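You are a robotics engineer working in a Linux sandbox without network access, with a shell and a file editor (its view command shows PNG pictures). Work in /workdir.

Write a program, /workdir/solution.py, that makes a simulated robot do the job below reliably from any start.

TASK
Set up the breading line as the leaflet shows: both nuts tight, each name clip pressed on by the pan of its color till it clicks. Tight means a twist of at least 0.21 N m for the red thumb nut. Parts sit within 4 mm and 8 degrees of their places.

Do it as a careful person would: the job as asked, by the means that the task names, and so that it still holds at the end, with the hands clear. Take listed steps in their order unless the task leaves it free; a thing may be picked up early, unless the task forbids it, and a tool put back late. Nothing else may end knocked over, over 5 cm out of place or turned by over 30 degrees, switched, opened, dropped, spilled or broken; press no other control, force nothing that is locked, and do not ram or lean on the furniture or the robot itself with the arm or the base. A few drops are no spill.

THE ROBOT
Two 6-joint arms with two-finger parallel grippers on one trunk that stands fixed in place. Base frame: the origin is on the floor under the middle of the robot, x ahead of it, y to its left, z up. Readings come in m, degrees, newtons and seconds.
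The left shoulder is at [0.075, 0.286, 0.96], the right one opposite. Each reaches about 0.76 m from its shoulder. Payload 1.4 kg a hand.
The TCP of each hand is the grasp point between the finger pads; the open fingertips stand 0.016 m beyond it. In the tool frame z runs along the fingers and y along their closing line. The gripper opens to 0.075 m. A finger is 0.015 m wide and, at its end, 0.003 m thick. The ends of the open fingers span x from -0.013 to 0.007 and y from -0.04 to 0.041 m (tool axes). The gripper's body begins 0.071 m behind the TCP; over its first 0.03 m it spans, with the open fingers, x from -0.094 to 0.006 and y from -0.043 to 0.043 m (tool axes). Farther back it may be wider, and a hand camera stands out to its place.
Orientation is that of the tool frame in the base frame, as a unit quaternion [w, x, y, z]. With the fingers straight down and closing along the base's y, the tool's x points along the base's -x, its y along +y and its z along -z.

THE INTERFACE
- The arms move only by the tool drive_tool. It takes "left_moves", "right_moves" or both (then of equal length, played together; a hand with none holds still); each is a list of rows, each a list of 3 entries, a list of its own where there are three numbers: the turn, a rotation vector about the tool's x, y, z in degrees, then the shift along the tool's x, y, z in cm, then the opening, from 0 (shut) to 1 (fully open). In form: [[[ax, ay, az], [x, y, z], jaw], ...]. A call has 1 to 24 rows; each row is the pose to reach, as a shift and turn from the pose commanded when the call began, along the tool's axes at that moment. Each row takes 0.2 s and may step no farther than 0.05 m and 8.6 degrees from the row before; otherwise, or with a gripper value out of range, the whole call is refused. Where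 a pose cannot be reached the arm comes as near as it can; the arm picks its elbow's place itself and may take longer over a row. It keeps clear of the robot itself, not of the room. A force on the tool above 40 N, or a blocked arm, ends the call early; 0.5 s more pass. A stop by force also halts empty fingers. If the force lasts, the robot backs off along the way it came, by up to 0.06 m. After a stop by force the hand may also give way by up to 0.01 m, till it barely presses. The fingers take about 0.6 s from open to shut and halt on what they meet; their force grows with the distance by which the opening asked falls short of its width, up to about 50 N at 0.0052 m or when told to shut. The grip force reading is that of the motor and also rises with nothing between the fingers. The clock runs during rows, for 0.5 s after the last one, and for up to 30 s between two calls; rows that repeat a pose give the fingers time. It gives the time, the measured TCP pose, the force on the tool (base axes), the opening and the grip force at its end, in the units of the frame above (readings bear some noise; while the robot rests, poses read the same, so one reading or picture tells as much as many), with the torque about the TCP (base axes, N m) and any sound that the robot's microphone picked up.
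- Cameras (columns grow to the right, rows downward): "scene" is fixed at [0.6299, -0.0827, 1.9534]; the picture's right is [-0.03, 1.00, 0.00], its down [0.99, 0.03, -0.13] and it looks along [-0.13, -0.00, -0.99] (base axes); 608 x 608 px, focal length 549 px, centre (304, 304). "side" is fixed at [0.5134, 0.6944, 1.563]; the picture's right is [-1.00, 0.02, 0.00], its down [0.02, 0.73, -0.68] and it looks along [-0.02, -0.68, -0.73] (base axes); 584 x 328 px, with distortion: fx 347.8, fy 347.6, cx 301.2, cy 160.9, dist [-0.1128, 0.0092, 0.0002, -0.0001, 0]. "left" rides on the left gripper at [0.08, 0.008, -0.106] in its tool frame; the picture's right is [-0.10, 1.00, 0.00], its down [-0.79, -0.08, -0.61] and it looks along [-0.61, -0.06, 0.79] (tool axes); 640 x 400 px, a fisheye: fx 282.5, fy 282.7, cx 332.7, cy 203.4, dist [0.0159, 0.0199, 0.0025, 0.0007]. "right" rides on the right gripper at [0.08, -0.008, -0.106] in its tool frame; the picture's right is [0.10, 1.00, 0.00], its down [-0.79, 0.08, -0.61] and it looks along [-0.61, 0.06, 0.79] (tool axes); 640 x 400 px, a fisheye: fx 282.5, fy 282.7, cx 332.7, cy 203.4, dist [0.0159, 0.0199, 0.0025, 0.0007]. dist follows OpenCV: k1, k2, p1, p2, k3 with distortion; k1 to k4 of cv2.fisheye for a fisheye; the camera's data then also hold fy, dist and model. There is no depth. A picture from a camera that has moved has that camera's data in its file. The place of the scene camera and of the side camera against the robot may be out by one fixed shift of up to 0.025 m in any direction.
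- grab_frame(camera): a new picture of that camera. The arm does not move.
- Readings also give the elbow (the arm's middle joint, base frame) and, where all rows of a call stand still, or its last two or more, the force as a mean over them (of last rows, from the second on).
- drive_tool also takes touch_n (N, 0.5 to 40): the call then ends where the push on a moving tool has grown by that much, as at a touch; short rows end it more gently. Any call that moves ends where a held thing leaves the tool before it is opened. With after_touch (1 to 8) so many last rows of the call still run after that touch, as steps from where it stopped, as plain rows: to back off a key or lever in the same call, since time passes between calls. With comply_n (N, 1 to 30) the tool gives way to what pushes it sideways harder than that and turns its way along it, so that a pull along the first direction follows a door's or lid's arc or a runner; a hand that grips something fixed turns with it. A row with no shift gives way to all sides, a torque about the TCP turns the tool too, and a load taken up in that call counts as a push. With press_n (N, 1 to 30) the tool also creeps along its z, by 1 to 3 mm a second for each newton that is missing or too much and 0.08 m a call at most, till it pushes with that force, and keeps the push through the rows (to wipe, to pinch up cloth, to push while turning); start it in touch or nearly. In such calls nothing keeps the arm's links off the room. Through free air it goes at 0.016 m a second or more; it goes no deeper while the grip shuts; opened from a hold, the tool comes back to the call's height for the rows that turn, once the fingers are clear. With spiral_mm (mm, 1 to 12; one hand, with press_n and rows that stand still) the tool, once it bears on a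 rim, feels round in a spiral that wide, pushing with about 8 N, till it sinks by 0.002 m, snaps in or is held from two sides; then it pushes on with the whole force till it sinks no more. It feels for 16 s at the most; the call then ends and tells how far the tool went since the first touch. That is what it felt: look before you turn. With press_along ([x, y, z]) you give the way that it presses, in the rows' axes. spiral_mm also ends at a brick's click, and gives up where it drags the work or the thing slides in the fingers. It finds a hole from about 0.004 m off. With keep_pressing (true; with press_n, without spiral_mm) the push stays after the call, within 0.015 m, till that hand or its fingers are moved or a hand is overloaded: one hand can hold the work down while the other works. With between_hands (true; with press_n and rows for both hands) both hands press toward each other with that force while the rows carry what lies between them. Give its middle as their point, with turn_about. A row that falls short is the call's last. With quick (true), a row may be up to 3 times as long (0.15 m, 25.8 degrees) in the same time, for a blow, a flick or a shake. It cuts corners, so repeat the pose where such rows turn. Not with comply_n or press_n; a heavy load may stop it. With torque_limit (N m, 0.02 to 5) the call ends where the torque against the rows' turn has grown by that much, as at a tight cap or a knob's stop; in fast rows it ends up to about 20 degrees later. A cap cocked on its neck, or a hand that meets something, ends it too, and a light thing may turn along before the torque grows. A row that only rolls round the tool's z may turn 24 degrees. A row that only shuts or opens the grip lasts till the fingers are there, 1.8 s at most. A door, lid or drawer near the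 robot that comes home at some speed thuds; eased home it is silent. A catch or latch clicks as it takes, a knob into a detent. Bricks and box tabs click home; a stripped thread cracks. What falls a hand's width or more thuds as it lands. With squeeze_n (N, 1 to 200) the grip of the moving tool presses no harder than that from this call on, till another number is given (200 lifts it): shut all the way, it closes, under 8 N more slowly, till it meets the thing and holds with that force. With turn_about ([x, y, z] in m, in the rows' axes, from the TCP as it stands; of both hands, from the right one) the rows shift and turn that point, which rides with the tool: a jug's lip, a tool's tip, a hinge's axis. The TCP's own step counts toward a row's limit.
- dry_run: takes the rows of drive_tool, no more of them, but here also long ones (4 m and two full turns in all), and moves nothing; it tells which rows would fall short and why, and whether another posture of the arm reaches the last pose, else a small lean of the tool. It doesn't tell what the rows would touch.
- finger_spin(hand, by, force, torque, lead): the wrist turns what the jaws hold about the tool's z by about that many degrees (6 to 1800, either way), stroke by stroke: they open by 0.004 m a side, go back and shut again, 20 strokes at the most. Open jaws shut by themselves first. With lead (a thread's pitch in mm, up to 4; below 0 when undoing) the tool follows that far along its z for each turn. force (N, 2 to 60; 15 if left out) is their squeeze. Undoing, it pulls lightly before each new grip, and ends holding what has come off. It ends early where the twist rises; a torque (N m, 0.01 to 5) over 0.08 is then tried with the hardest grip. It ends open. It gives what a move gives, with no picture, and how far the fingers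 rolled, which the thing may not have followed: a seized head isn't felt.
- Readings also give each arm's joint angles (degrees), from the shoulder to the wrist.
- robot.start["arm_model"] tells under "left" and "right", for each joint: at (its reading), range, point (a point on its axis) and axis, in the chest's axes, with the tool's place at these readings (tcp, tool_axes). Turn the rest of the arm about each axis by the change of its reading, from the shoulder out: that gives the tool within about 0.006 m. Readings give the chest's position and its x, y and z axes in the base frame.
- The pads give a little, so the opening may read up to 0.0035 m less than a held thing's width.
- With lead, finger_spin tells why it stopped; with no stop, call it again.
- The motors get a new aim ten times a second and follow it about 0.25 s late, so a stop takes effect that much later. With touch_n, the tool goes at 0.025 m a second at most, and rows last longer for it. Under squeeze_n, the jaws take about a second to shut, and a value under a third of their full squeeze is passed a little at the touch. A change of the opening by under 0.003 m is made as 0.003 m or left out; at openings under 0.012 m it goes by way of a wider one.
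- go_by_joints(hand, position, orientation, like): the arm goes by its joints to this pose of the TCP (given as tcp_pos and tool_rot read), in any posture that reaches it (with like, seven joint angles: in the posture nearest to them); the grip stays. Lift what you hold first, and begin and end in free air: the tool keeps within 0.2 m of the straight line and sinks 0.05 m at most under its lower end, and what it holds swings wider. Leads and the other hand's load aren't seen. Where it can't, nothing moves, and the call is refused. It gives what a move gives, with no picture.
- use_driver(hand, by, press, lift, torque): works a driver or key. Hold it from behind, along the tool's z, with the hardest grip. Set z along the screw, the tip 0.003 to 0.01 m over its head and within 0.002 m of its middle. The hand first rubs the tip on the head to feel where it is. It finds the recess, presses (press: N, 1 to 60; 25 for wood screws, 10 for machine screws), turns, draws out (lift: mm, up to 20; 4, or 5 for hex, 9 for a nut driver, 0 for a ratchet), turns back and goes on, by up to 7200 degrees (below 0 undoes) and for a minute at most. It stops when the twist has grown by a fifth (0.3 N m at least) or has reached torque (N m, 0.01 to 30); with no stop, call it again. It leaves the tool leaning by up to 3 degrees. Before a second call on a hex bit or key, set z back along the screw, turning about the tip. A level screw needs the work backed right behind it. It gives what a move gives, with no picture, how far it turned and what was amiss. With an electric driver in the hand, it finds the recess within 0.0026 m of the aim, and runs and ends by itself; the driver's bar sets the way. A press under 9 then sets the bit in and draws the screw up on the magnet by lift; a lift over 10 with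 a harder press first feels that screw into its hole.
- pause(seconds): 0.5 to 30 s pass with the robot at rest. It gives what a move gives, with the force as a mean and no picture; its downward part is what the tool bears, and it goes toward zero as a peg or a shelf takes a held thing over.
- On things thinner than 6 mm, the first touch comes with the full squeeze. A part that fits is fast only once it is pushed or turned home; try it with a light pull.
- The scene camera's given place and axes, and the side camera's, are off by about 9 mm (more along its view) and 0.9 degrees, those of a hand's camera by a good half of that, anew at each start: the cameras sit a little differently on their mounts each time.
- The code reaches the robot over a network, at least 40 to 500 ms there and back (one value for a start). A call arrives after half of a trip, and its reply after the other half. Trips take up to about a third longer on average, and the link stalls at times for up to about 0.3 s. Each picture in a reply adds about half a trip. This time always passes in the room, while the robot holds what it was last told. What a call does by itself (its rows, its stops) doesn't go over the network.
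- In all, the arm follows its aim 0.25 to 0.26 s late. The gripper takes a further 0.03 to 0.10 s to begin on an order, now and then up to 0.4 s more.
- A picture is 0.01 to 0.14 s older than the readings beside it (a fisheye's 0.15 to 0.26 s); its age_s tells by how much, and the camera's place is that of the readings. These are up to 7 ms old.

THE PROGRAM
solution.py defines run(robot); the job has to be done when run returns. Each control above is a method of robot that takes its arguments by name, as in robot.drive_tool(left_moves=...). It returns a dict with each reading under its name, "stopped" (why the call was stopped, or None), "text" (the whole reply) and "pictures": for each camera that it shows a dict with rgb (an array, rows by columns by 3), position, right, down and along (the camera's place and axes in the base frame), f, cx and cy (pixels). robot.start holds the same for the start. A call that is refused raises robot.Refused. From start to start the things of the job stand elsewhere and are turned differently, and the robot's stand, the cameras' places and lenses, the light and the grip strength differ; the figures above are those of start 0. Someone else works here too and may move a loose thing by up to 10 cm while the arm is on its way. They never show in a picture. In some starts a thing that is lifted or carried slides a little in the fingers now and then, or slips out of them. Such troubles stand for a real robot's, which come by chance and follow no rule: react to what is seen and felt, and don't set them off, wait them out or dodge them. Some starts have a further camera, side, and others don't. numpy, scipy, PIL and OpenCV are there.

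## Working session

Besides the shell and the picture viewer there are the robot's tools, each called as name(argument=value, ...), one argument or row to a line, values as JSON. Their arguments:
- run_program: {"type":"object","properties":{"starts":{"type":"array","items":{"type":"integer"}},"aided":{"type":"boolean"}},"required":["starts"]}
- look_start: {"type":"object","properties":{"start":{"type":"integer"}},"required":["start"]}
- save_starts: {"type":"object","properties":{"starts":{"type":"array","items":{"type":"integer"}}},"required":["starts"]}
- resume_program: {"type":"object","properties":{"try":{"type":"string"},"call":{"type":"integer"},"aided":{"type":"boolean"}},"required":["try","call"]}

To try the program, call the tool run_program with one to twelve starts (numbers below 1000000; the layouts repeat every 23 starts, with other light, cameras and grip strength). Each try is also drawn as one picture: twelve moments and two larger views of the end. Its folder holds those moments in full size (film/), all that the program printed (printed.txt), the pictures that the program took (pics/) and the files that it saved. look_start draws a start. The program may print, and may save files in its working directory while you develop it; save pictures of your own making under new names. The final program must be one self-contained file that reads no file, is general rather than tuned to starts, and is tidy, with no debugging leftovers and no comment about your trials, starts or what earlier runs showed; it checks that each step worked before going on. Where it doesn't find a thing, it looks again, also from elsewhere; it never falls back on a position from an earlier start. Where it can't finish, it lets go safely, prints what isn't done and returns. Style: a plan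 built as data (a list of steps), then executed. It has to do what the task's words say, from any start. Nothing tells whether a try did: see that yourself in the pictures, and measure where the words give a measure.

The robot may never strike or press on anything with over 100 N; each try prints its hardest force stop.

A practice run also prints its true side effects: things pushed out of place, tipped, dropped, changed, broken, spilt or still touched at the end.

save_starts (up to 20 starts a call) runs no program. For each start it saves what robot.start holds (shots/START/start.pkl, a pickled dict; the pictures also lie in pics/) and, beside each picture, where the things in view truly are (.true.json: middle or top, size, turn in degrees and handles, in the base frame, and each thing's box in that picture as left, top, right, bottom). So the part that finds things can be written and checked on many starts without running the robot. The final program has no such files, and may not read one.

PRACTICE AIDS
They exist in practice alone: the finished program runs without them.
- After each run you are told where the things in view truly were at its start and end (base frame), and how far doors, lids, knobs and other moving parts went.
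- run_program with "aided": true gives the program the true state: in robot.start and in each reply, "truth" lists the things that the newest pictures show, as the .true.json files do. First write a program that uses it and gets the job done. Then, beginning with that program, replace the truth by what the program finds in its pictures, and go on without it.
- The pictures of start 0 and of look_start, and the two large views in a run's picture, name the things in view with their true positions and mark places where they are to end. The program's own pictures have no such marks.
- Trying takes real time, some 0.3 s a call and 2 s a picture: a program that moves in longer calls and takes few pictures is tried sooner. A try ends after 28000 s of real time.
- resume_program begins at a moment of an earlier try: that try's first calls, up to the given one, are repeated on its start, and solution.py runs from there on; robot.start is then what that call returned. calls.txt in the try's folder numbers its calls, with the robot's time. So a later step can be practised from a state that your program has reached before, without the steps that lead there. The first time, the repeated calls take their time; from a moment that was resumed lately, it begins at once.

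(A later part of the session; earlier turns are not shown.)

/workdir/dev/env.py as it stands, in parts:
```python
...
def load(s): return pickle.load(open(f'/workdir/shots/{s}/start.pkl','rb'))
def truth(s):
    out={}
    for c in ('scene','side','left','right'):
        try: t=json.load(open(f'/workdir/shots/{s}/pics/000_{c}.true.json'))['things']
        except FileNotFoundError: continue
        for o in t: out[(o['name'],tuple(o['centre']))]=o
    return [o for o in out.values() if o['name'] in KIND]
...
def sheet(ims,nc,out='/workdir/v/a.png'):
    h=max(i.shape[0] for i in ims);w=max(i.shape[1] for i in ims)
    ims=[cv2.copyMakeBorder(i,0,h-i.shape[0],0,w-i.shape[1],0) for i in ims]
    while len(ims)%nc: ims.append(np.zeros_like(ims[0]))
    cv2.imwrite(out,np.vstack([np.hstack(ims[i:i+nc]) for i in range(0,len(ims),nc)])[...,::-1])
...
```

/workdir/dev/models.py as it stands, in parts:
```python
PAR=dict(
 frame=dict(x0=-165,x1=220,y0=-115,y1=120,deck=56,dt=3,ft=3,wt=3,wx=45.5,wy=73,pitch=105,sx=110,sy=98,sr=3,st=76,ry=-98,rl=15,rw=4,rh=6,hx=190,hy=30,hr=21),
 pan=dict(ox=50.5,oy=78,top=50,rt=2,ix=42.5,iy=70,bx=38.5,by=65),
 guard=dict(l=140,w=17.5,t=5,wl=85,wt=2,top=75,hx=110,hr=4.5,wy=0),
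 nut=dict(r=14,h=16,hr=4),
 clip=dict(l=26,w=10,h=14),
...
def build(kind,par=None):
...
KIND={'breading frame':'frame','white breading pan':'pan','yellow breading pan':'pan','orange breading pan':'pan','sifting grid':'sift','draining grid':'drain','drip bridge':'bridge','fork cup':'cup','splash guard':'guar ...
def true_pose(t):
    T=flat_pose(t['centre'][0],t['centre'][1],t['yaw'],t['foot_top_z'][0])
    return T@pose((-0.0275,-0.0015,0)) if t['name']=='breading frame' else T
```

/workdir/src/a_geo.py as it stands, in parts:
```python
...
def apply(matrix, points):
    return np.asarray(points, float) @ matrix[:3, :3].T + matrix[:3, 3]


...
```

```bash
cd /workdir; cat src/d_view.py dev/models.py dev/env.py dev/xlib.py dev/kin.py dev/e1.py
```

```text
# ---------------------------------------------------------------- pictures and fitting shapes to them

class View:
    """One picture with its camera's lens and stated pose."""

    def __init__(self, picture):
        self.rgb = np.ascontiguousarray(picture["rgb"])
        u, _, vt = np.linalg.svd(np.array([picture["right"], picture["down"], picture["along"]]).T)
        self.stated = pose(picture["position"], u @ vt)
        self.focal = np.array([picture["f"], picture.get("fy", picture["f"])])
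        self.centre = np.array([picture["cx"], picture["cy"]])
        self.dist = picture.get("dist")
        self.fisheye = picture.get("model") == "fisheye"
        self.smooth = cv2.GaussianBlur(self.rgb.astype(np.float32), (0, 0), 0.6)
        self.usable = np.zeros(self.rgb.shape[:2], np.uint8)
        self.usable[3:-3, 3:-3] = 1
        if self.fisheye:
            lit = (cv2.blur(self.smooth.max(-1), (5, 5)) > 14).astype(np.uint8)
            self.usable &= cv2.erode(lit, np.ones((7, 7), np.uint8))

    def project(self, points):
        """The pixels of points given in the camera's axes."""
        plane, depth = points[..., :2], points[..., 2:]
        if self.fisheye:
            radius = length(plane)[..., None] + 1e-12
            angle = np.arctan2(radius, depth)
            plane = plane / radius * angle * np.polyval([*self.dist[3::-1], 1], np.minimum(angle, 1.6) ** 2)
        else:
            plane = plane / np.maximum(depth, 1e-3)
            if self.dist is not None:
                square = np.minimum((plane ** 2).sum(-1, keepdims=True), 2.0)
                plane = plane * (1 + square * (self.dist[0] + square * self.dist[1]))
        return self.centre + self.focal * plane

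    def shows(self, pixels):
        height, width = self.usable.shape
        column, row = np.clip(pixels + 0.5, 0, (width - 1, height - 1)).astype(int).T
        return self.usable[row, column].T > 0

    def sample(self, pixels):
        pixels = pixels.astype(np.float32)
        return cv2.remap(self.smooth, pixels[..., 0], pixels[..., 1], cv2.INTER_CUBIC,
                         borderMode=cv2.BORDER_REPLICATE)

    def edge_profiles(self, pixels, normals, reach):
        """Offsets along each normal, and the strength (0 to 1) of an edge across it at each offset."""
        offsets = np.arange(-reach - 1, reach + 1.1, 0.5)
        line = pixels[:, None] + offsets[None, :, None] * normals[:, None]
        along = (normals[:, ::-1] * (1, -1))[:, None]
        colour = sum(self.sample(line + k * along) for k in (-2, -1, 0, 1, 2)) / 5
        slope = length(colour[:, 4:] - colour[:, :-4]) + length(colour[:, 3:-1] - colour[:, 1:-3])
        contrast = slope / np.sqrt(colour[:, 2:-2].mean(-1).clip(0) + 20)
        return offsets[2:-2], contrast ** 2 / (contrast ** 2 + EDGE_CONTRAST ** 2)


EDGE_CONTRAST = 3.0


class Body:
    """A shape at a pose, with the covariance of that pose. A carried body rides with the camera."""

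    def __init__(self, name, shape, at, spread, carried=False):
        self.name, self.shape, self.pose, self.carried = name, shape, at, carried
        self.cov = np.diag(np.square(spread)) if np.ndim(spread) == 1 else spread
        self.seen = self.matched = 0.0

    @property
    def agreement(self):
        return self.matched / max(self.seen, 1e-6)


def spread(shift, height, tilt, yaw):
    """Standard deviations of a pose, from mm and degrees."""
    return np.array([shift * MM, shift * MM, height * MM, tilt * DEG, tilt * DEG, yaw * DEG])


class Fit:
    """Moves a camera and bodies, within their covariances, till the bodies' edges lie on the picture's."""

    def __init__(self, view, camera, camera_cov, bodies):
        self.view, self.bodies = view, bodies
        self.starts = [camera] + [body.pose for body in bodies]
        self.prior = np.zeros((6 * len(self.starts),) * 2)
        for k, cov in enumerate([camera_cov] + [body.cov for body in bodies]):
            self.prior[6 * k:6 * k + 6, 6 * k:6 * k + 6] = cov + 1e-14 * np.eye(6)
        self.stiffness = np.linalg.inv(self.prior)
        self.state = np.zeros(len(self.prior))
        self.cov = self.prior
        self.camera = camera

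    def poses(self, state):
        poses = [nudge(start, step) for start, step in zip(self.starts, state.reshape(-1, 6))]
        ride = poses[0] @ inverse(self.starts[0])
        return poses[0], [ride @ at if body.carried else at for body, at in zip(self.bodies, poses[1:])]

    def choose_samples(self):
        """Keeps the edge samples that nothing hides."""
        camera, poses = self.poses(self.state)
        eye, into_camera = camera[:3, 3], inverse(camera)
        edges = [body.shape.edges(apply(inverse(at), eye)) for body, at in zip(self.bodies, poses)]
        owner = np.concatenate([np.full(len(points), k) for k, (points, _) in enumerate(edges)])
        world = np.vstack([apply(at, points) for at, (points, _) in zip(poses, edges)])
        keep = np.flatnonzero(self.view.shows(self.view.project(apply(into_camera, world))))
        for body, at in zip(self.bodies, poses):
            keep = keep[~body.shape.hides(apply(inverse(at), eye), apply(inverse(at), world[keep]))]
        self.owner = owner[keep]
        self.points = np.vstack([points for points, _ in edges])[keep]
        self.steps = np.vstack([steps for _, steps in edges])[keep]

    def linearise(self, state):
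        """The samples' pixels, normals and weights, and how the state moves them along the normals."""
        camera, poses = self.poses(state)
        at = np.array(poses)[self.owner]
        arm = np.einsum("nij,nj->ni", at[:, :3, :3], self.points)
        sight = arm + at[:, :3, 3] - camera[:3, 3]
        pixels = self.view.project(sight @ camera[:3, :3])
        slopes = np.stack([self.view.project((sight + 1e-5 * axis) @ camera[:3, :3]) - pixels
                           for axis in np.eye(3)], -1) / 1e-5
        along = np.einsum("nij,njk,nk->ni", slopes, at[:, :3, :3], self.steps)
        normals = unit(along[:, ::-1] * (1, -1))
        push = np.einsum("ni,nij->nj", normals, slopes)
        jacobian = np.zeros((len(pixels), len(poses) + 1, 6))
        jacobian[np.arange(len(pixels)), self.owner + 1] = np.c_[push, np.cross(arm, push)]
        resting = ~np.array([body.carried for body in self.bodies])[self.owner]
        jacobian[resting, 0] = -np.c_[push, np.cross(sight, push)][resting]
        return pixels, normals, np.minimum(length(along) / 5, 1.0), jacobian.reshape(len(pixels), -1)

    def search(self, draws=3000, best=5):
        """The most promising of many states drawn from the prior."""
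        pixels, normals, weight, jacobian = self.linearise(self.state)
        random = np.random.default_rng(0)
        pick = random.random(len(weight)) < weight * 500 / weight.sum()
        pixels, normals, jacobian = pixels[pick], normals[pick], jacobian[pick]
        white = random.standard_normal((draws, len(self.state))) * random.uniform(0.3, 1.3, (draws, 1))
        states = white @ np.linalg.cholesky(self.prior).T
        shifts = states @ jacobian.T
        reach = int(np.clip(np.percentile(np.abs(shifts), 99), 6, 70))
        _, strength = self.view.edge_profiles(pixels, normals, reach)
        width = 1 + 2 * max(2, reach // 4)
        strength = cv2.blur(cv2.dilate(strength, np.ones((1, width), np.uint8)), (width, 1))
        index = np.clip((shifts + reach) * 2 + 0.5, 0, 4 * reach).astype(int)
        return states[np.argsort(-strength[np.arange(len(pixels)), index].sum(1))[:best]]

    def settle(self, state, widths):
        """Pulls the samples onto nearby edges, from ever nearer by. Gives the state and its score."""
        for width in widths:
            pixels, normals, weight, jacobian = self.linearise(state)
            offsets, strength = self.view.edge_profiles(pixels, normals, int(2 * width + 2))
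            before, middle, after = strength[:, :-2], strength[:, 1:-1], strength[:, 2:]
            peaks = middle * ((middle > before) & (middle >= after))
            places = offsets[1:-1] + 0.25 * ((after - before) / (2 * middle - before - after + 1e-6)).clip(-1, 1)
            for _ in range(3):
                pull = peaks * np.exp(-0.5 * (places / width) ** 2)
                total = pull.sum(1)
                miss = (pull * places).sum(1) / (total + 1e-9)
                trust = weight * total / (total + 0.3) / max(width, 0.8) ** 2
                normal = (jacobian.T * trust) @ jacobian + self.stiffness
                step = np.linalg.solve(normal, jacobian.T @ (trust * miss) - self.stiffness @ state)
                state = state + step
                places = places - (jacobian @ step)[:, None]
        self.cov, self.weight = np.linalg.inv(normal), weight
        self.match = (peaks * np.exp(-0.5 * places ** 2)).max(1)
        return state, weight @ self.match - 0.25 * state @ self.stiffness @ state

    def solve(self, search=False):
        """Does the fit and writes the results to self.camera and the bodies."""
        self.choose_samples()
        if len(self.owner) >= 10:
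            tries = [self.settle(self.state, (4, 2.5, 1.5))]
            if search:
                tries += [self.settle(state, (6, 4, 2.5, 1.5)) for state in self.search()]
            self.state = max(tries, key=lambda outcome: outcome[1])[0]
            self.choose_samples()
        for body in self.bodies:
            body.seen = body.matched = 0.0
        self.score = 0.0
        if len(self.owner) >= 10:
            self.state, self.score = self.settle(self.state, (2, 1.4, 1.0, 0.8))
            self.camera, poses = self.poses(self.state)
            for k, (body, at) in enumerate(zip(self.bodies, poses)):
                own = self.owner == k
                body.pose, body.cov = at, self.cov[6 * k + 6:6 * k + 12, 6 * k + 6:6 * k + 12]
                body.seen, body.matched = self.weight[own].sum(), self.weight[own] @ self.match[own]
        return self


PAR=dict(
 frame=dict(x0=-165,x1=220,y0=-115,y1=120,deck=56,dt=3,ft=3,wt=3,wx=45.5,wy=73,pitch=105,sx=110,sy=98,sr=3,st=76,ry=-98,rl=15,rw=4,rh=6,hx=190,hy=30,hr=21),
 pan=dict(ox=50.5,oy=78,top=50,rt=2,ix=42.5,iy=70,bx=38.5,by=65),
 guard=dict(l=140,w=17.5,t=5,wl=85,wt=2,top=75,hx=110,hr=4.5,wy=0),
 nut=dict(r=14,h=16,hr=4),
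 clip=dict(l=26,w=10,h=14),
 bridge=dict(w=16.5,l=60,top=13.5,t=3,leg=2.5,lx=16.5,fl=20,ft=2,h=30),
 cup=dict(r=19.5,ri=17.5,h=85),
 drain=dict(w=33.3,l=60,bw=1.7,z0=9,z1=12,cy=52,cw=2,cx=33,c0=4,ty0=36,ty1=57.5,tw=2,h=42),
 sift=dict(w=33.3,l=60,bw=2.5,z0=9,z1=12,cy=52,cw=2,cx=33,c0=4,ty0=36,ty1=57.5,tw=2,h=42),
)
class NS:
    def __init__(s,d): s.__dict__.update(d)
def build(kind,par=None):
    p=NS(par or PAR[kind])
    if kind=='frame':
        z=(p.deck-p.dt,p.deck)
        xs=[p.x0]+[c+s*p.wx for c in(-p.pitch,0,p.pitch) for s in(-1,1)]+[p.x1]
        b=[(p.x0,p.x1,p.y0,-p.wy,*z),(p.x0,p.x1,p.wy,p.y1,*z)]+[(xs[i],xs[i+1],-p.wy-1,p.wy+1,*z) for i in range(0,8,2)]
        b+=[(p.x0,p.x1,p.y0,p.y1,0,p.ft),(p.x0,p.x0+p.wt,p.y0,p.y1,1,p.deck-1),(p.x1-p.wt,p.x1,p.y0,p.y1,1,p.deck-1)]
        b+=[(c-p.rl,c+p.rl,p.ry-p.rw,p.ry+p.rw,p.deck-1,p.deck+p.rh) for c in(-p.pitch,0,p.pitch)]
        return Shape(b,[(s*p.sx,p.sy,p.sr,p.deck,p.st) for s in(-1,1)],[ring(p.hx,p.hy,p.deck,p.hr)],spacing=4)
    if kind=='pan':
        o=[[(-p.ox,-p.oy,z),(p.ox,-p.oy,z),(p.ox,p.oy,z),(-p.ox,p.oy,z),(-p.ox,-p.oy,z)] for z in(p.top,p.top-p.rt)]
        z=(p.top-p.rt,p.top)
        bl=[(-p.ox,-p.ix,-p.oy,p.oy,*z),(p.ix,p.ox,-p.oy,p.oy,*z),(-p.ox,p.ox,-p.oy,-p.iy,*z),(-p.ox,p.ox,p.iy,p.oy,*z),(-p.bx,p.bx,-p.by,p.by,0,p.top-3)]
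        return Shape([],[],o+rounded(p.ix,p.iy,p.top,8)+rounded(p.bx,p.by,0,8),bl,spacing=3)
    if kind=='guard':
        return Shape([(-p.l,p.l,-p.w,p.w,0,p.t),(-p.wl,p.wl,p.wy-p.wt,p.wy+p.wt,1,p.top)],[],[ring(s*p.hx,0,p.t,p.hr,12) for s in(-1,1)],spacing=3)
    if kind=='nut': return Shape([],[(0,0,p.r,0,p.h)],[ring(0,0,p.h,p.hr,12)])
    if kind=='clip': return Shape([(-p.l,p.l,-p.w,p.w,0,p.h)])
    if kind=='cup': return Shape([],[(0,0,p.r,0,p.h)],[ring(0,0,p.h,p.ri)],spacing=3)
    if kind=='bridge':
        return Shape([(-p.w,p.w,-p.l,p.l,p.top-p.t,p.top),(-p.lx,p.leg-p.lx,-p.l,p.l,0,p.top-1),(p.lx-p.leg,p.lx,-p.l,p.l,0,p.top-1),(-p.ft,p.ft,-p.fl,p.fl,p.top-1,p.h)])
    if kind in('drain','sift'):
        n=5 if kind=="drain" else 9
        b=[(x-p.bw,x+p.bw,-p.l,p.l,p.z0,p.z1) for x in np.linspace(p.bw-p.w,p.w-p.bw,n)]
        for s in(-1,1):
            b+=[(-p.cx,p.cx,s*p.cy-p.cw,s*p.cy+p.cw,p.c0,p.z0),(-p.tw,p.tw,*sorted((s*p.ty0,s*p.ty1)),p.z0,p.h)]
        return Shape(b,spacing=3)
KIND={'breading frame':'frame','white breading pan':'pan','yellow breading pan':'pan','orange breading pan':'pan','sifting grid':'sift','draining grid':'drain','drip bridge':'bridge','fork cup':'cup','splash guard':'guard','starch name clip':'clip','egg name clip':'clip','crumbs name clip':'clip','red thumb nut':'nut'}
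def true_pose(t):
    T=flat_pose(t['centre'][0],t['centre'][1],t['yaw'],t['foot_top_z'][0])
    return T@pose((-0.0275,-0.0015,0)) if t['name']=='breading frame' else T
import pickle,json,glob,sys,time,os
for _f in ('src/a_geo.py','src/b_shapes.py','src/c_kin.py','src/d_view.py','dev/models.py'): exec(compile(open('/workdir/'+_f).read(),_f,'exec'))
np.set_printoptions(suppress=True,precision=2,linewidth=220)
def load(s): return pickle.load(open(f'/workdir/shots/{s}/start.pkl','rb'))
def truth(s):
    out={}
    for c in ('scene','side','left','right'):
        try: t=json.load(open(f'/workdir/shots/{s}/pics/000_{c}.true.json'))['things']
        except FileNotFoundError: continue
        for o in t: out[(o['name'],tuple(o['centre']))]=o
    return [o for o in out.values() if o['name'] in KIND]
def toolpose(d,h):
    q=d[h+'_tool_rot']; return pose(d[h+'_tcp_pos'],Rotation.from_quat([q[1],q[2],q[3],q[0]]).as_matrix())
def g6(v): return np.r_[v[:3]/MM,v[3:]/DEG]
def draw(fit,sc=2,rot=True,gamma=0.8):
    im=cv2.resize((255*(fit.view.rgb/255.)**gamma).astype('u1'),None,fx=sc,fy=sc,interpolation=cv2.INTER_CUBIC)
    if len(fit.owner)>=10:
        px=fit.linearise(fit.state)[0]
        for p,m in zip(px,getattr(fit,'match',np.zeros(len(px)))):
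            cv2.circle(im,tuple(int(v) for v in ((p+.5)*sc-.5)*8),6,(0,255,0) if m>0.3 else (255,0,255),-1,cv2.LINE_AA,3)
    return im[::-1,::-1].copy() if rot and fit.view.fisheye else im
def sheet(ims,nc,out='/workdir/v/a.png'):
    h=max(i.shape[0] for i in ims);w=max(i.shape[1] for i in ims)
    ims=[cv2.copyMakeBorder(i,0,h-i.shape[0],0,w-i.shape[1],0) for i in ims]
    while len(ims)%nc: ims.append(np.zeros_like(ims[0]))
    cv2.imwrite(out,np.vstack([np.hstack(ims[i:i+nc]) for i in range(0,len(ims),nc)])[...,::-1])
def rough_mask(view,tool,opening):
    cam=inverse(view.stated)@tool
    g=opening/2/MM
    hulls=[[(x,s*(g+y),z) for x,y,z in[(8,-2,20),(-14,-2,20),(8,5,20),(-14,5,20),(10,-3,-70),(-90,-3,-70),(10,32,-60),(-90,32,-60)]] for s in(-1,1)]
    hulls+=[[(x,y,z) for x in(-100,10) for y in(-62,62) for z in(-66,-160)]]
    for h in hulls:
        h=np.array(h)*MM; t=np.linspace(0,1,7)[:,None,None,None]
        P=(h[:,None]*t+h[None]*(1-t)).reshape(-1,3)
        cv2.fillConvexPoly(view.usable,cv2.convexHull(view.project(apply(cam,P)).astype('i4')),0)
import numpy as np, cv2, pickle, time
from scipy.spatial.transform import Rotation as Rot
np.set_printoptions(suppress=True,precision=4,linewidth=200)
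def q2R(q): return Rot.from_quat([q[1],q[2],q[3],q[0]]).as_matrix()
def R2q(R):
    x,y,z,w=Rot.from_matrix(R).as_quat(); return [float(w),float(x),float(y),float(z)]
def Rz(d): return Rot.from_euler('z',d,degrees=True).as_matrix()
def Ry(d): return Rot.from_euler('y',d,degrees=True).as_matrix()
def Rx(d): return Rot.from_euler('x',d,degrees=True).as_matrix()
DOWN=np.diag([-1.,1,-1])
def ori(yaw=0,pitch=0): return Rz(yaw)@Ry(-pitch)@DOWN
class X:
    def __init__(s,robot):
        s.r=robot; s.last=robot.start; s.log=[]
        s.cmd={h:s.pose(h) for h in('left','right')}; s.jaw={'left':1.,'right':1.}
    def pose(s,h): return np.array(s.last[h+'_tcp_pos']),q2R(s.last[h+'_tool_rot'])
    def rec(s,tag,d):
        s.last={**s.last,**d}; s.log.append((tag,d)); return d
    def joints(s,h,p,R):
        d=s.r.go_by_joints(hand=h,position=[float(v) for v in p],orientation=R2q(R)); s.cmd[h]=(np.array(p,float),R)
        return s.rec(('joints',h,np.array(p),R),d)
    def move(s,h,p=None,R=None,jaw=None,step=0.03,astep=7,hold=0,**kw):
        p0,R0=s.cmd[h]; p=p0 if p is None else np.array(p,float); R=R0 if R is None else R
        jaw=s.jaw[h] if jaw is None else jaw
        dp=R0.T@(p-p0); rv=np.degrees(Rot.from_matrix(R0.T@R).as_rotvec())
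        n=int(max(1,np.ceil(np.linalg.norm(dp)/step),np.ceil(np.linalg.norm(rv)/astep)))
        if n+hold>24:
            f=(24-hold)/n*0.99
            s.move(h,p0+f*(p-p0),R0@Rot.from_rotvec(np.radians(rv*f)).as_matrix(),jaw,step,astep,0,**kw)
            return s.move(h,p,R,jaw,step,astep,hold,**kw)
        rows=[[(rv*k/n).tolist(),(dp*100*k/n).tolist(),float(jaw)] for k in list(range(1,n+1))+[n]*hold]
        d=s.r.drive_tool(**{h+'_moves':rows},**kw); s.cmd[h]=(p,R); s.jaw[h]=jaw
        s.rec(('move',h,p,R,jaw,kw),d)
        return d
    def err(s,h):
        p,R=s.pose(h); return (p-s.cmd[h][0])*1000,np.degrees(Rot.from_matrix(R@s.cmd[h][1].T).as_rotvec())
    def grab(s,c):
        d=s.r.grab_frame(camera=c); s.log.append((('grab',c,dict((k,v) for k,v in s.last.items() if k not in('pictures','text'))),d)); return d
    def save(s): pickle.dump((s.r.start,s.log),open('log.pkl','wb'))
SIDE={'left':1.0,'right':-1.0}
L1=0.264; L2=float(np.hypot(0.06,0.245)); BEND=float(np.arctan2(0.06,0.245))
LIM=np.array([[-148,173],[-88,118],[2,175],[-88,88],[2,178],[-118,118]],float)
def fk(h,q):
    s=SIDE[h]; q=[q[0],q[1],*q[3:]] if len(q)==7 else q
    R=Rz(-s*q[0]); p=np.array([0.06,0.3*s,0.96])+R@[0.02,0,0]
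    R=R@Ry(q[1]); p=p+R@[0,0,L1]; R=R@Ry(q[2]); p=p+R@[-0.06,0,0.245]
    R=R@Ry(q[3]); p=p+R@[0,0,0.074]; R=R@Rx(-s*(q[4]-90))@Rz(-s*q[5])
    return p+R@[0.044,0,0.1663],R
def ik(h,p,R):
    s=SIDE[h]; c=np.asarray(p)-R@[0.044,0,0.1663]-[0.06,0.3*s,0.96]
    t=np.degrees(np.arctan2(c[1],c[0])); M=Rz(-t)@R
    a=-np.degrees(np.arcsin(np.clip(M[1,2],-1,1))); phi=np.arctan2(M[0,2],M[2,2])%(2*np.pi)
    r=np.degrees(np.arctan2(M[1,0],M[1,1]))
    u=np.hypot(c[0],c[1])-0.02-0.074*np.sin(phi); v=c[2]-0.074*np.cos(phi)
    d=np.hypot(u,v); e=np.arccos(np.clip((d*d-L1*L1-L2*L2)/(2*L1*L2),-1,1))
    q2=np.arctan2(u,v)-np.arctan2(L2*np.sin(e),L1+L2*np.cos(e)); q3=e+BEND
    return np.array([-s*t,np.degrees(q2),np.degrees(q3),np.degrees(phi-q2-q3),90-s*a,-s*r]),L1+L2-d
def run(robot):
    x=X(robot); rng=np.random.default_rng(0)
    for h,s in(('left',1),('right',-1)):
        x.move(h,[0.42,0.3*s,1.02],ori(0,20))
        x.move(h,[0.5,0.3*s,1.12],ori(-8*s,75),hold=3)
        for j in (1,0.5,0.0):
            x.move(h,jaw=j,hold=5); x.grab(h)
        x.move(h,[0.42,0.22*s,0.93],ori(0,0),jaw=1.)
        for r in(-90,-45,0,45,90):
            q=ik(h,[0.42,0.22*s,0.93],ori(0,0))[0]; q[5]=r
            x.move(h,*fk(h,q),hold=4); x.grab(h)
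        if robot.start['left_tcp_pos'][1]>0.26 and h=='left':
            q0=ik(h,[0.45,0.2*s,0.9],ori(0,10))[0]
            x.move(h,*fk(h,q0),hold=4)
            for a in list(np.r_[np.arange(0,3.1,.25),np.arange(3,-3.1,-.25),np.arange(-3,0.1,.5)]):
                x.move(h,*fk(h,q0+a),hold=2)
            for k in range(3): x.rec(('pause',),robot.pause(seconds=1))
            for k in range(40):
                x.move(h,*fk(h,q0+rng.normal(0,1,6)*rng.choice([1,2,6])*[1,.5,.5,1,1,1]),hold=0)
                x.rec(('pause',),robot.pause(seconds=0.5));x.rec(('pause',),robot.pause(seconds=1))
        x.move(h,[0.3,0.42*s,1.0],ori(0,0))
    x.save()
```

```bash
cd /workdir; cat t.py; ls runs; ls start0/pics
```

```text
exec(open('dev/env.py').read())
st,log=pickle.load(open(glob.glob('runs/007*/log.pkl')[0],'rb'))
on=False;n=0
for tag,d in log:
    if tag[0]=='move' and tag[1]=='left':
        qc=backward('left',pose(tag[2],tag[3]))[0];q=np.delete(d['left_joint angles'],2);n+=1
        if n>11 and n<82: print('%.1f'%d['time_s'],qc,q-qc,d['left_ft_force'])
    elif tag[0]=='pause' and n<82: print('   pause',np.delete(d['left_joint angles'],2)-qc)
003_start6
004_start0
005_start21
006_start21
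007_start0
007_start13
007_start19
007_start2
007_start21
007_start5
000_left.json
000_left.png
000_right.json
000_right.png
000_scene.json
000_scene.png
000_side.json
000_side.png
```

View /workdir/start0/pics/000_scene.png

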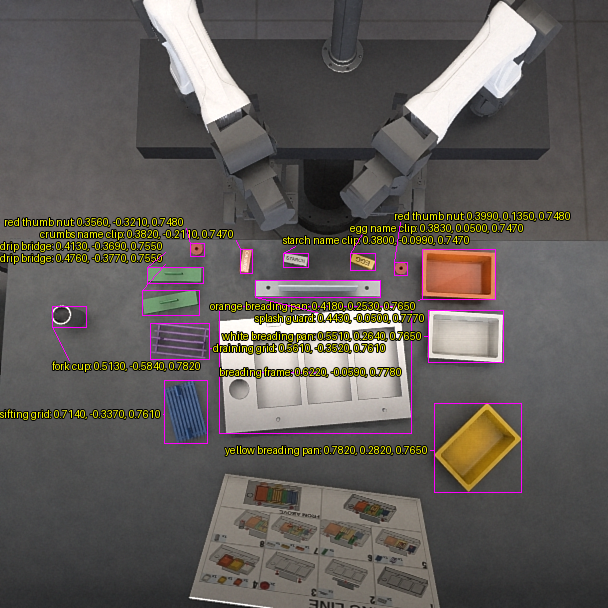

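View /workdir/v/leaflet.png

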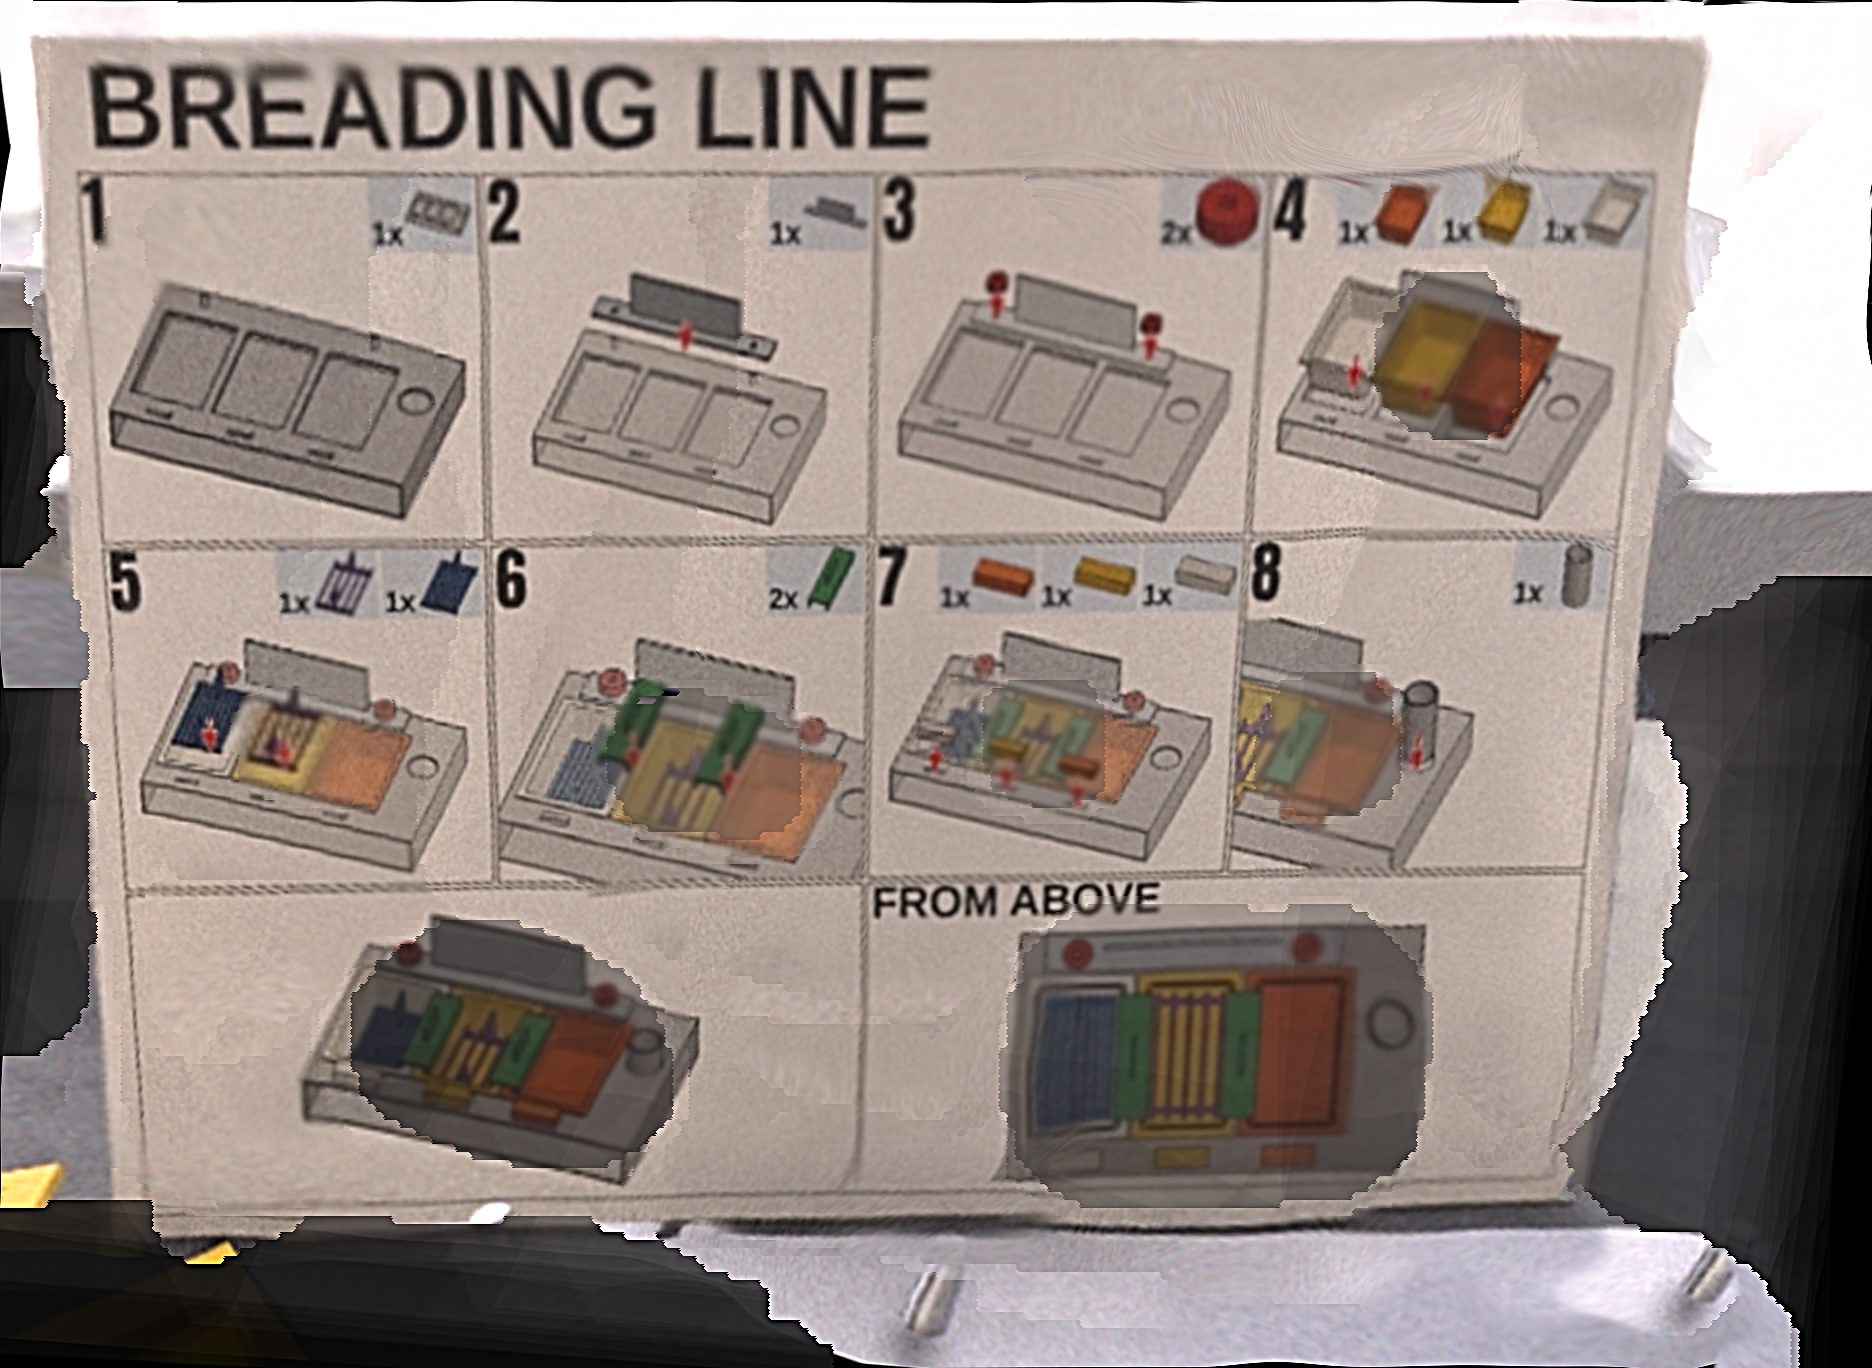

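```bash
cd /workdir; sed -i "s#glob.glob('runs/007\*/log.pkl')\[0\]#'runs/007_start21/log.pkl'#" t.py; python t.py | cut -c1-150 | head -130
```

```text
38.4 [13.89 30.87 82.53 56.89 92.39 13.68] [-0.49  1.73 -0.83  0.61  0.01  0.72] [6.3, -1.4, 0.1]
39.8 [13.89 30.87 82.53 56.89 92.39 13.68] [-0.49  1.73 -0.83  0.61  0.01  0.72] [6.3, -1.4, 0.6]
41.2 [14.14 31.12 82.78 57.14 92.64 13.93] [-0.64  1.48 -0.68  0.36 -0.14  0.57] [5.8, -1.1, 0.0]
42.6 [14.39 31.37 83.03 57.39 92.89 14.18] [-0.49  1.23 -0.73  0.11 -0.29  0.32] [4.9, -1.2, 0.4]
44.0 [14.64 31.62 83.28 57.64 93.14 14.43] [-0.54  0.88 -0.68 -0.14 -0.54  0.07] [4.8, -0.5, 1.5]
45.4 [14.89 31.87 83.53 57.89 93.39 14.68] [-0.49  0.63 -0.83 -0.39 -0.49 -0.18] [4.2, -0.2, 0.5]
46.8 [15.14 32.12 83.78 58.14 93.64 14.93] [-0.64  0.38 -0.38 -0.64 -0.74 -0.43] [4.3, -0.2, 0.4]
48.2 [15.39 32.37 84.03 58.39 93.89 15.18] [-0.59  0.13 -0.53 -0.79 -0.69 -0.58] [4.5, -0.6, 1.5]
49.6 [15.64 32.62 84.28 58.64 94.14 15.43] [-0.54 -0.12 -0.48 -0.84 -0.64 -0.83] [3.8, 0.1, 1.6]
51.0 [15.89 32.87 84.53 58.89 94.39 15.68] [-0.59 -0.27 -0.73 -0.49 -0.79 -0.68] [2.0, 0.3, 0.4]
52.4 [16.14 33.12 84.78 59.14 94.64 15.93] [-0.54 -0.52 -0.58 -0.64 -0.84 -0.73] [0.5, 1.0, 0.6]
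53.8 [16.39 33.37 85.03 59.39 94.89 16.18] [-0.59 -0.77 -0.43 -0.69 -0.79 -0.68] [0.2, 1.1, 1.1]
55.2 [16.64 33.62 85.28 59.64 95.14 16.43] [-0.54 -1.02 -0.58 -0.34 -0.64 -0.83] [-1.1, 0.2, 0.6]
56.6 [16.89 33.87 85.53 59.89 95.39 16.68] [-0.69 -1.17 -0.83 -0.39 -0.89 -0.88] [0.1, 1.5, 0.6]
58.0 [16.89 33.87 85.53 59.89 95.39 16.68] [-0.69 -1.17 -0.83 -0.39 -0.89 -0.78] [0.1, 0.9, 1.1]
59.3 [16.64 33.62 85.28 59.64 95.14 16.43] [-0.44 -0.92 -0.58 -0.14 -0.44 -0.63] [-0.5, 0.8, 0.8]
60.8 [16.39 33.37 85.03 59.39 94.89 16.18] [-0.19 -0.67 -0.33  0.11 -0.29 -0.38] [-2.8, 1.5, -0.4]
62.1 [16.14 33.12 84.78 59.14 94.64 15.93] [-0.04 -0.42 -0.08  0.26 -0.04 -0.13] [0.4, -0.9, 0.5]
63.6 [15.89 32.87 84.53 58.89 94.39 15.68] [ 0.01 -0.17  0.17  0.51  0.11  0.12] [-1.2, 0.1, 0.0]
65.0 [15.64 32.62 84.28 58.64 94.14 15.43] [0.26 0.08 0.32 0.76 0.36 0.37] [-1.6, 0.1, -1.6]
66.4 [15.39 32.37 84.03 58.39 93.89 15.18] [0.51 0.33 0.57 0.31 0.41 0.62] [0.5, -1.1, -0.3]
67.8 [15.14 32.12 83.78 58.14 93.64 14.93] [0.46 0.58 0.82 0.66 0.36 0.77] [-3.1, 0.8, -1.6]
69.2 [14.89 31.87 83.53 57.89 93.39 14.68] [0.41 0.83 0.97 0.71 0.41 0.62] [-1.6, -0.5, -1.2]
70.5 [14.64 31.62 83.28 57.64 93.14 14.43] [0.56 1.08 1.22 0.66 0.56 0.87] [-1.3, 0.4, -2.4]
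71.9 [14.39 31.37 83.03 57.39 92.89 14.18] [0.61 1.23 1.17 0.61 0.81 0.72] [0.1, -1.1, -1.8]
73.4 [14.14 31.12 82.78 57.14 92.64 13.93] [0.36 1.48 1.22 0.66 0.46 0.97] [-0.3, -0.5, -2.1]
74.8 [13.89 30.87 82.53 56.89 92.39 13.68] [0.61 1.63 1.37 0.41 0.71 1.02] [-1.0, -1.2, -1.6]
76.2 [13.64 30.62 82.28 56.64 92.14 13.43] [0.66 1.68 1.22 0.56 0.86 0.87] [-0.3, -1.2, -3.1]
77.6 [13.39 30.37 82.03 56.39 91.89 13.18] [0.51 1.73 1.07 0.71 0.51 0.62] [-0.6, -1.1, -2.9]
79.0 [13.14 30.12 81.78 56.14 91.64 12.93] [0.46 1.88 1.02 0.96 0.66 0.77] [-0.3, -0.6, -2.7]
80.4 [12.89 29.87 81.53 55.89 91.39 12.68] [0.61 1.53 1.07 0.61 0.71 0.72] [0.2, -1.3, -1.7]
81.8 [12.64 29.62 81.28 55.64 91.14 12.43] [0.46 1.78 0.72 0.86 0.66 0.77] [1.5, -1.1, -1.4]
83.3 [12.39 29.37 81.03 55.39 90.89 12.18] [0.51 1.63 0.87 0.61 0.61 0.72] [0.7, -0.7, -1.5]
84.7 [12.14 29.12 80.78 55.14 90.64 11.93] [0.46 1.88 0.72 0.96 0.56 0.57] [0.0, -1.4, -3.0]
86.1 [11.89 28.87 80.53 54.89 90.39 11.68] [0.51 2.03 0.87 0.91 0.51 0.52] [1.1, -1.4, -2.2]
87.5 [11.64 28.62 80.28 54.64 90.14 11.43] [0.46 1.78 0.92 0.66 0.56 0.77] [1.3, -0.9, -1.6]
88.9 [11.39 28.37 80.03 54.39 89.89 11.18] [0.51 1.83 1.07 0.81 0.41 0.72] [0.7, -0.9, -1.7]
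90.2 [11.14 28.12 79.78 54.14 89.64 10.93] [0.36 1.48 1.22 0.66 0.26 0.67] [1.0, -1.5, -1.3]
91.6 [10.89 27.87 79.53 53.89 89.39 10.68] [0.51 1.73 0.87 0.81 0.51 0.62] [-0.4, -1.6, -2.9]
93.0 [10.89 27.87 79.53 53.89 89.39 10.68] [0.51 1.73 0.87 0.81 0.51 0.62] [0.4, -1.2, -1.7]
94.4 [11.39 28.37 80.03 54.39 89.89 11.18] [0.11 1.23 0.37 0.31 0.11 0.22] [2.5, -0.2, -0.5]
95.9 [11.89 28.87 80.53 54.89 90.39 11.68] [-0.19  0.73 -0.13 -0.19 -0.29 -0.28] [2.9, -0.6, 0.2]
97.3 [12.39 29.37 81.03 55.39 90.89 12.18] [-0.59  0.23 -0.53 -0.49 -0.69 -0.48] [2.3, 0.6, -0.2]
98.7 [12.89 29.87 81.53 55.89 91.39 12.68] [-0.59 -0.27 -0.33 -0.99 -0.79 -0.98] [3.5, -0.7, 1.2]
100.0 [13.39 30.37 82.03 56.39 91.89 13.18] [-0.59 -0.77 -0.63 -0.89 -0.69 -0.88] [0.9, 1.3, 1.1]
101.5 [13.89 30.87 82.53 56.89 92.39 13.68] [-0.69 -1.07 -0.83 -0.69 -0.69 -0.88] [-0.9, 1.5, 1.0]
   pause [-0.59 -1.07 -0.83 -0.59 -0.69 -0.78]
   pause [-0.49 -1.07 -0.73 -0.59 -0.69 -0.78]
   pause [-0.49 -1.07 -0.73 -0.49 -0.69 -0.78]
107.8 [14.14 30.74 83.17 57.1  91.32 14.41] [-0.64 -0.94 -0.87 -0.7   0.28 -1.01] [1.1, 1.3, 1.2]
   pause [-0.64 -0.94 -0.87 -0.7   0.18 -0.91]
   pause [-0.64 -0.94 -0.87 -0.7   0.18 -0.91]
112.0 [15.78 30.17 81.26 55.64 92.47  9.03] [-0.48 -0.37  1.04  0.76 -0.67  1.47] [-3.8, 1.7, -1.1]
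   pause [-0.38 -0.37  1.04  0.76 -0.57  0.77]
   pause [-0.38 -0.37  1.04  0.66 -0.57  0.77]
116.3 [13.45 29.63 81.8  55.8  91.76 14.51] [ 0.55  0.17  0.4   0.6   0.04 -1.21] [-2.3, 0.7, -1.9]
   pause [ 0.45  0.17  0.3   0.6   0.04 -0.81]
   pause [ 0.45  0.17  0.3   0.6   0.04 -0.81]
120.4 [13.63 32.24 81.86 57.59 94.2  13.87] [ 0.27 -1.34  0.24 -0.69 -1.   -0.17] [-3.5, 0.9, -0.4]
   pause [ 0.27 -1.24  0.24 -0.59 -0.7  -0.17]
   pause [ 0.27 -1.24  0.24 -0.59 -0.7  -0.17]
124.8 [ 9.43 28.11 81.15 58.21 86.33 12.43] [ 0.17  1.59  0.75 -0.91  1.47  0.67] [0.7, -0.8, -1.8]
   pause [ 0.17  1.39  0.75 -0.81  0.47  0.57]
   pause [ 0.17  1.39  0.75 -0.81  0.47  0.57]
129.2 [14.43 30.98 82.71 56.23 92.26 14.47] [-0.33 -1.38 -0.61  0.77 -1.46 -0.97] [-1.6, 0.3, 1.6]
   pause [-0.23 -0.88 -0.61  0.77 -0.66 -0.77]
   pause [-0.23 -0.88 -0.61  0.77 -0.66 -0.77]
133.4 [15.38 30.24 83.28 58.23 93.17 13.95] [-0.58 -0.24 -0.68 -0.73 -0.87 -0.25] [2.7, 0.5, 0.4]
   pause [-0.48 -0.24 -0.58 -0.73 -0.47 -0.25]
   pause [-0.48 -0.24 -0.58 -0.73 -0.47 -0.25]
138.0 [22.64 36.75 87.93 64.78 94.53  6.43] [-0.44 -1.15 -0.53 -0.88 -0.83  1.17] [-0.7, 0.0, 2.2]
   pause [-0.34 -1.15 -0.43 -0.78 -0.73  0.87]
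   pause [-0.34 -1.15 -0.43 -0.78 -0.73  0.77]
142.9 [13.86 32.84 78.66 59.26 94.97 17.86] [ 0.44  1.26  1.54  0.64 -0.47 -1.36] [0.6, -0.6, -2.7]
   pause [ 0.44  1.26  1.44  0.44 -0.47 -0.76]
   pause [ 0.44  1.26  1.44  0.44 -0.47 -0.76]
147.2 [13.23 30.66 81.94 58.63 91.89 14.01] [ 0.47  1.64 -1.04  0.87  0.71  1.09] [5.0, -1.7, 0.7]
   pause [ 0.47  1.64 -0.74  0.67  0.61  0.69]
   pause [ 0.47  1.64 -0.64  0.67  0.61  0.59]
151.7 [12.34 35.62 86.49 60.69 79.17 14.  ] [ 0.66 -1.12 -0.79 -0.49  1.73  0.6 ] [0.0, -0.5, 1.0]
   pause [ 0.66 -1.02 -0.69 -0.39  0.93  0.6 ]
   pause [ 0.56 -1.02 -0.69 -0.39  0.93  0.6 ]
156.4 [19.91 29.02 87.99 48.96 88.42 19.29] [-0.31  1.38 -0.79  0.84 -0.92 -0.59] [5.0, -1.3, 1.2]
   pause [-0.31  1.38 -0.69  0.64 -0.62 -0.69]
   pause [-0.31  1.38 -0.59  0.54 -0.62 -0.69]
160.8 [14.18 36.88 83.09 53.09 90.12  7.14] [ 0.42 -1.28  1.61 -0.99 -0.72  1.86] [-5.8, 1.3, -0.8]
   pause [ 0.32 -1.18  1.21 -0.59 -0.62  0.96]
   pause [ 0.32 -1.18  1.11 -0.59 -0.62  0.96]
165.1 [ 17.67  32.62  86.41  52.36 102.52  11.96] [-0.37  1.98 -0.91 -0.16 -2.12 -1.26] [5.9, -1.0, 0.3]
   pause [-0.37  1.68 -0.71 -0.16 -0.82 -0.76]
   pause [-0.37  1.68 -0.61 -0.16 -0.82 -0.76]
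169.4 [17.04 30.44 81.79 57.39 94.45 14.01] [ 0.06  1.56  0.81 -1.19  1.35 -1.01] [-0.4, 0.6, -1.8]
   pause [-0.04  1.56  0.71 -0.39  0.55 -0.71]
   pause [-0.04  1.56  0.61 -0.39  0.55 -0.61]
173.9 [ 5.84 26.67 84.04 62.82 91.4   7.24] [ 0.06  1.63 -0.94 -1.12  0.9   1.36] [6.2, -1.0, 0.7]
   pause [ 0.06  1.63 -0.84 -0.62  0.4   0.86]
   pause [ 0.06  1.53 -0.84 -0.62  0.4   0.86]
178.8 [19.13 27.03 80.39 60.61 78.89 16.  ] [-0.23  0.77  0.91  1.09  1.01 -1.1 ] [-1.5, 1.6, -2.3]
   pause [-0.13  0.77  0.81  1.09  0.81 -0.6 ]
   pause [-0.13  0.77  0.81  1.09  0.81 -0.6 ]
183.3 [14.54 30.65 83.13 61.05 87.84 22.21] [ 0.26 -1.35 -0.53  0.25 -1.04 -1.31] [-0.3, 0.3, 2.0]
   pause [ 0.26 -1.35 -0.53  0.25 -0.54 -0.81]
   pause [ 0.26 -1.35 -0.53  0.25 -0.54 -0.81]
187.6 [14.61 31.3  83.11 57.67 93.23 13.76] [ 0.19 -1.2  -0.41  1.13 -1.33  1.74] [0.4, -1.0, 1.3]
   pause [ 0.19 -1.2  -0.41  0.63 -0.83  0.84]
   pause [ 0.19 -1.2  -0.41  0.63 -0.83  0.84]
191.7 [13.75 30.49 81.82 57.14 91.82 12.65] [ 0.45 -0.39  0.78  0.86  0.38  0.85] [-3.7, 0.4, -1.2]
   pause [ 0.35 -0.39  0.78  0.86  0.28  0.65]
   pause [ 0.35 -0.39  0.78  0.86  0.28  0.65]
195.8 [11.8  31.14 82.89 59.53 92.36 15.77] [ 0.4  -0.94 -0.39 -1.03 -0.06 -1.17] [1.0, -0.3, 1.5]
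   pause [ 0.4  -0.94 -0.29 -0.83 -0.06 -0.57]
   pause [ 0.4  -0.94 -0.29 -0.83 -0.06 -0.57]
200.1 [16.19 28.51 83.76 57.57 93.24 14.43] [-0.29  1.49 -0.96  1.03 -0.84  0.57] [3.6, -1.3, -0.4]
   pause [-0.29  1.49 -0.96  1.03 -0.84  0.57]
   pause [-0.29  1.49 -0.96  1.03 -0.84  0.57]
204.1 [14.27 31.03 82.35 54.98 92.28 12.88] [ 0.63 -0.93  0.35  1.22  0.02  1.12] [-3.3, 0.0, 0.1]
   pause [ 0.43 -0.83  0.35  0.72  0.02  0.62]
   pause [ 0.43 -0.83  0.25  0.72  0.02  0.62]
208.2 [13.6  30.92 82.1  56.38 92.38 12.2 ] [ 0.5  -0.72  0.5  -0.58 -0.08  1.  ] [-3.4, 0.5, 0.3]
   pause [ 0.5  -0.72  0.5  -0.48 -0.08  1.  ]
   pause [ 0.5  -0.72  0.5  -0.48 -0.08  1.  ]
```

```bash
cd /workdir; cat > t.py <<'E'
exec(open('dev/env.py').read())
t=json.load(open('shots/0/pics/000_scene.true.json'))
print(t.keys()); print([o for o in t['things'] if o['name'] in('breading frame','red thumb nut')]); print([o['name'] for o in t['things']])
import matplotlib
E
python t.py 2>&1 | cut -c1-1500; cat > dev/layouts.py <<'E'
exec(open('/workdir/dev/env.py').read())
COL={'breading frame':(170,170,170),'white breading pan':(255,255,255),'yellow breading pan':(255,220,0),'orange breading pan':(255,120,0),'sifting grid':(60,110,255),'draining grid':(180,80,220),'drip bridge':(0,200,0),'fork cup':(0,255,255),'splash guard':(120,200,200),'starch name clip':(255,255,255),'egg name clip':(255,220,0),'crumbs name clip':(255,120,0),'red thumb nut':(255,0,0)}
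SH={k:build(k) for k in PAR}
ims=[]
sc=300
def px(p): p=np.atleast_2d(p); return np.c_[(0.75-p[:,1])*sc,(1.05-p[:,0])*sc].astype('i4')
for s in range(23):
    im=np.zeros((int(0.9*sc),int(1.5*sc),3),'u1')
    for y in(.3,-.3):
        for r in(.5,.7): cv2.circle(im,tuple(px([.06,y])[0].tolist()),int(r*sc),(70,70,70),1)
    for o in truth(s):
        P=apply(true_pose(o),SH[KIND[o['name']]].points)
        for u in px(P): cv2.circle(im,tuple(u.tolist()),0,COL[o['name']],-1)
    for c in('scene',):
        for o in json.load(open(f'shots/{s}/pics/000_{c}.true.json'))['things']:
            if o['name'] not in KIND: print(s,o['name'],o['centre'],o['size'],o.get('yaw'))
    cv2.putText(im,str(s),(5,20),0,.6,(255,255,255)); im[-1]=90; im[:,-1]=90
    ims.append(im)
sheet(ims,4)
E
python dev/layouts.py | head -30
```

```text
dict_keys(['time_s', 'things'])
[{'name': 'breading frame', 'centre': [0.622, -0.059, 0.778], 'size': [0.385, 0.233, 0.076], 'yaw': -85.0, 'tilt': 0, 'foot_top_z': [0.74, 0.816], 'box': [219, 306, 411, 433]}, {'name': 'red thumb nut', 'centre': [0.399, 0.135, 0.748], 'size': [0.028, 0.028, 0.016], 'yaw': 85.0, 'tilt': 0, 'foot_top_z': [0.74, 0.756], 'box': [394, 262, 407, 275]}, {'name': 'red thumb nut', 'centre': [0.356, -0.321, 0.748], 'size': [0.028, 0.028, 0.016], 'yaw': 155.0, 'tilt': 0, 'foot_top_z': [0.74, 0.756], 'box': [190, 243, 204, 256]}]
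['breading frame', 'white breading pan', 'yellow breading pan', 'orange breading pan', 'sifting grid', 'draining grid', 'drip bridge', 'drip bridge', 'fork cup', 'splash guard', 'starch name clip', 'egg name clip', 'crumbs name clip', 'red thumb nut', 'red thumb nut']
Traceback (most recent call last):
  File "/workdir/t.py", line 4, in <module>
    import matplotlib
ModuleNotFoundError: No module named 'matplotlib'
```

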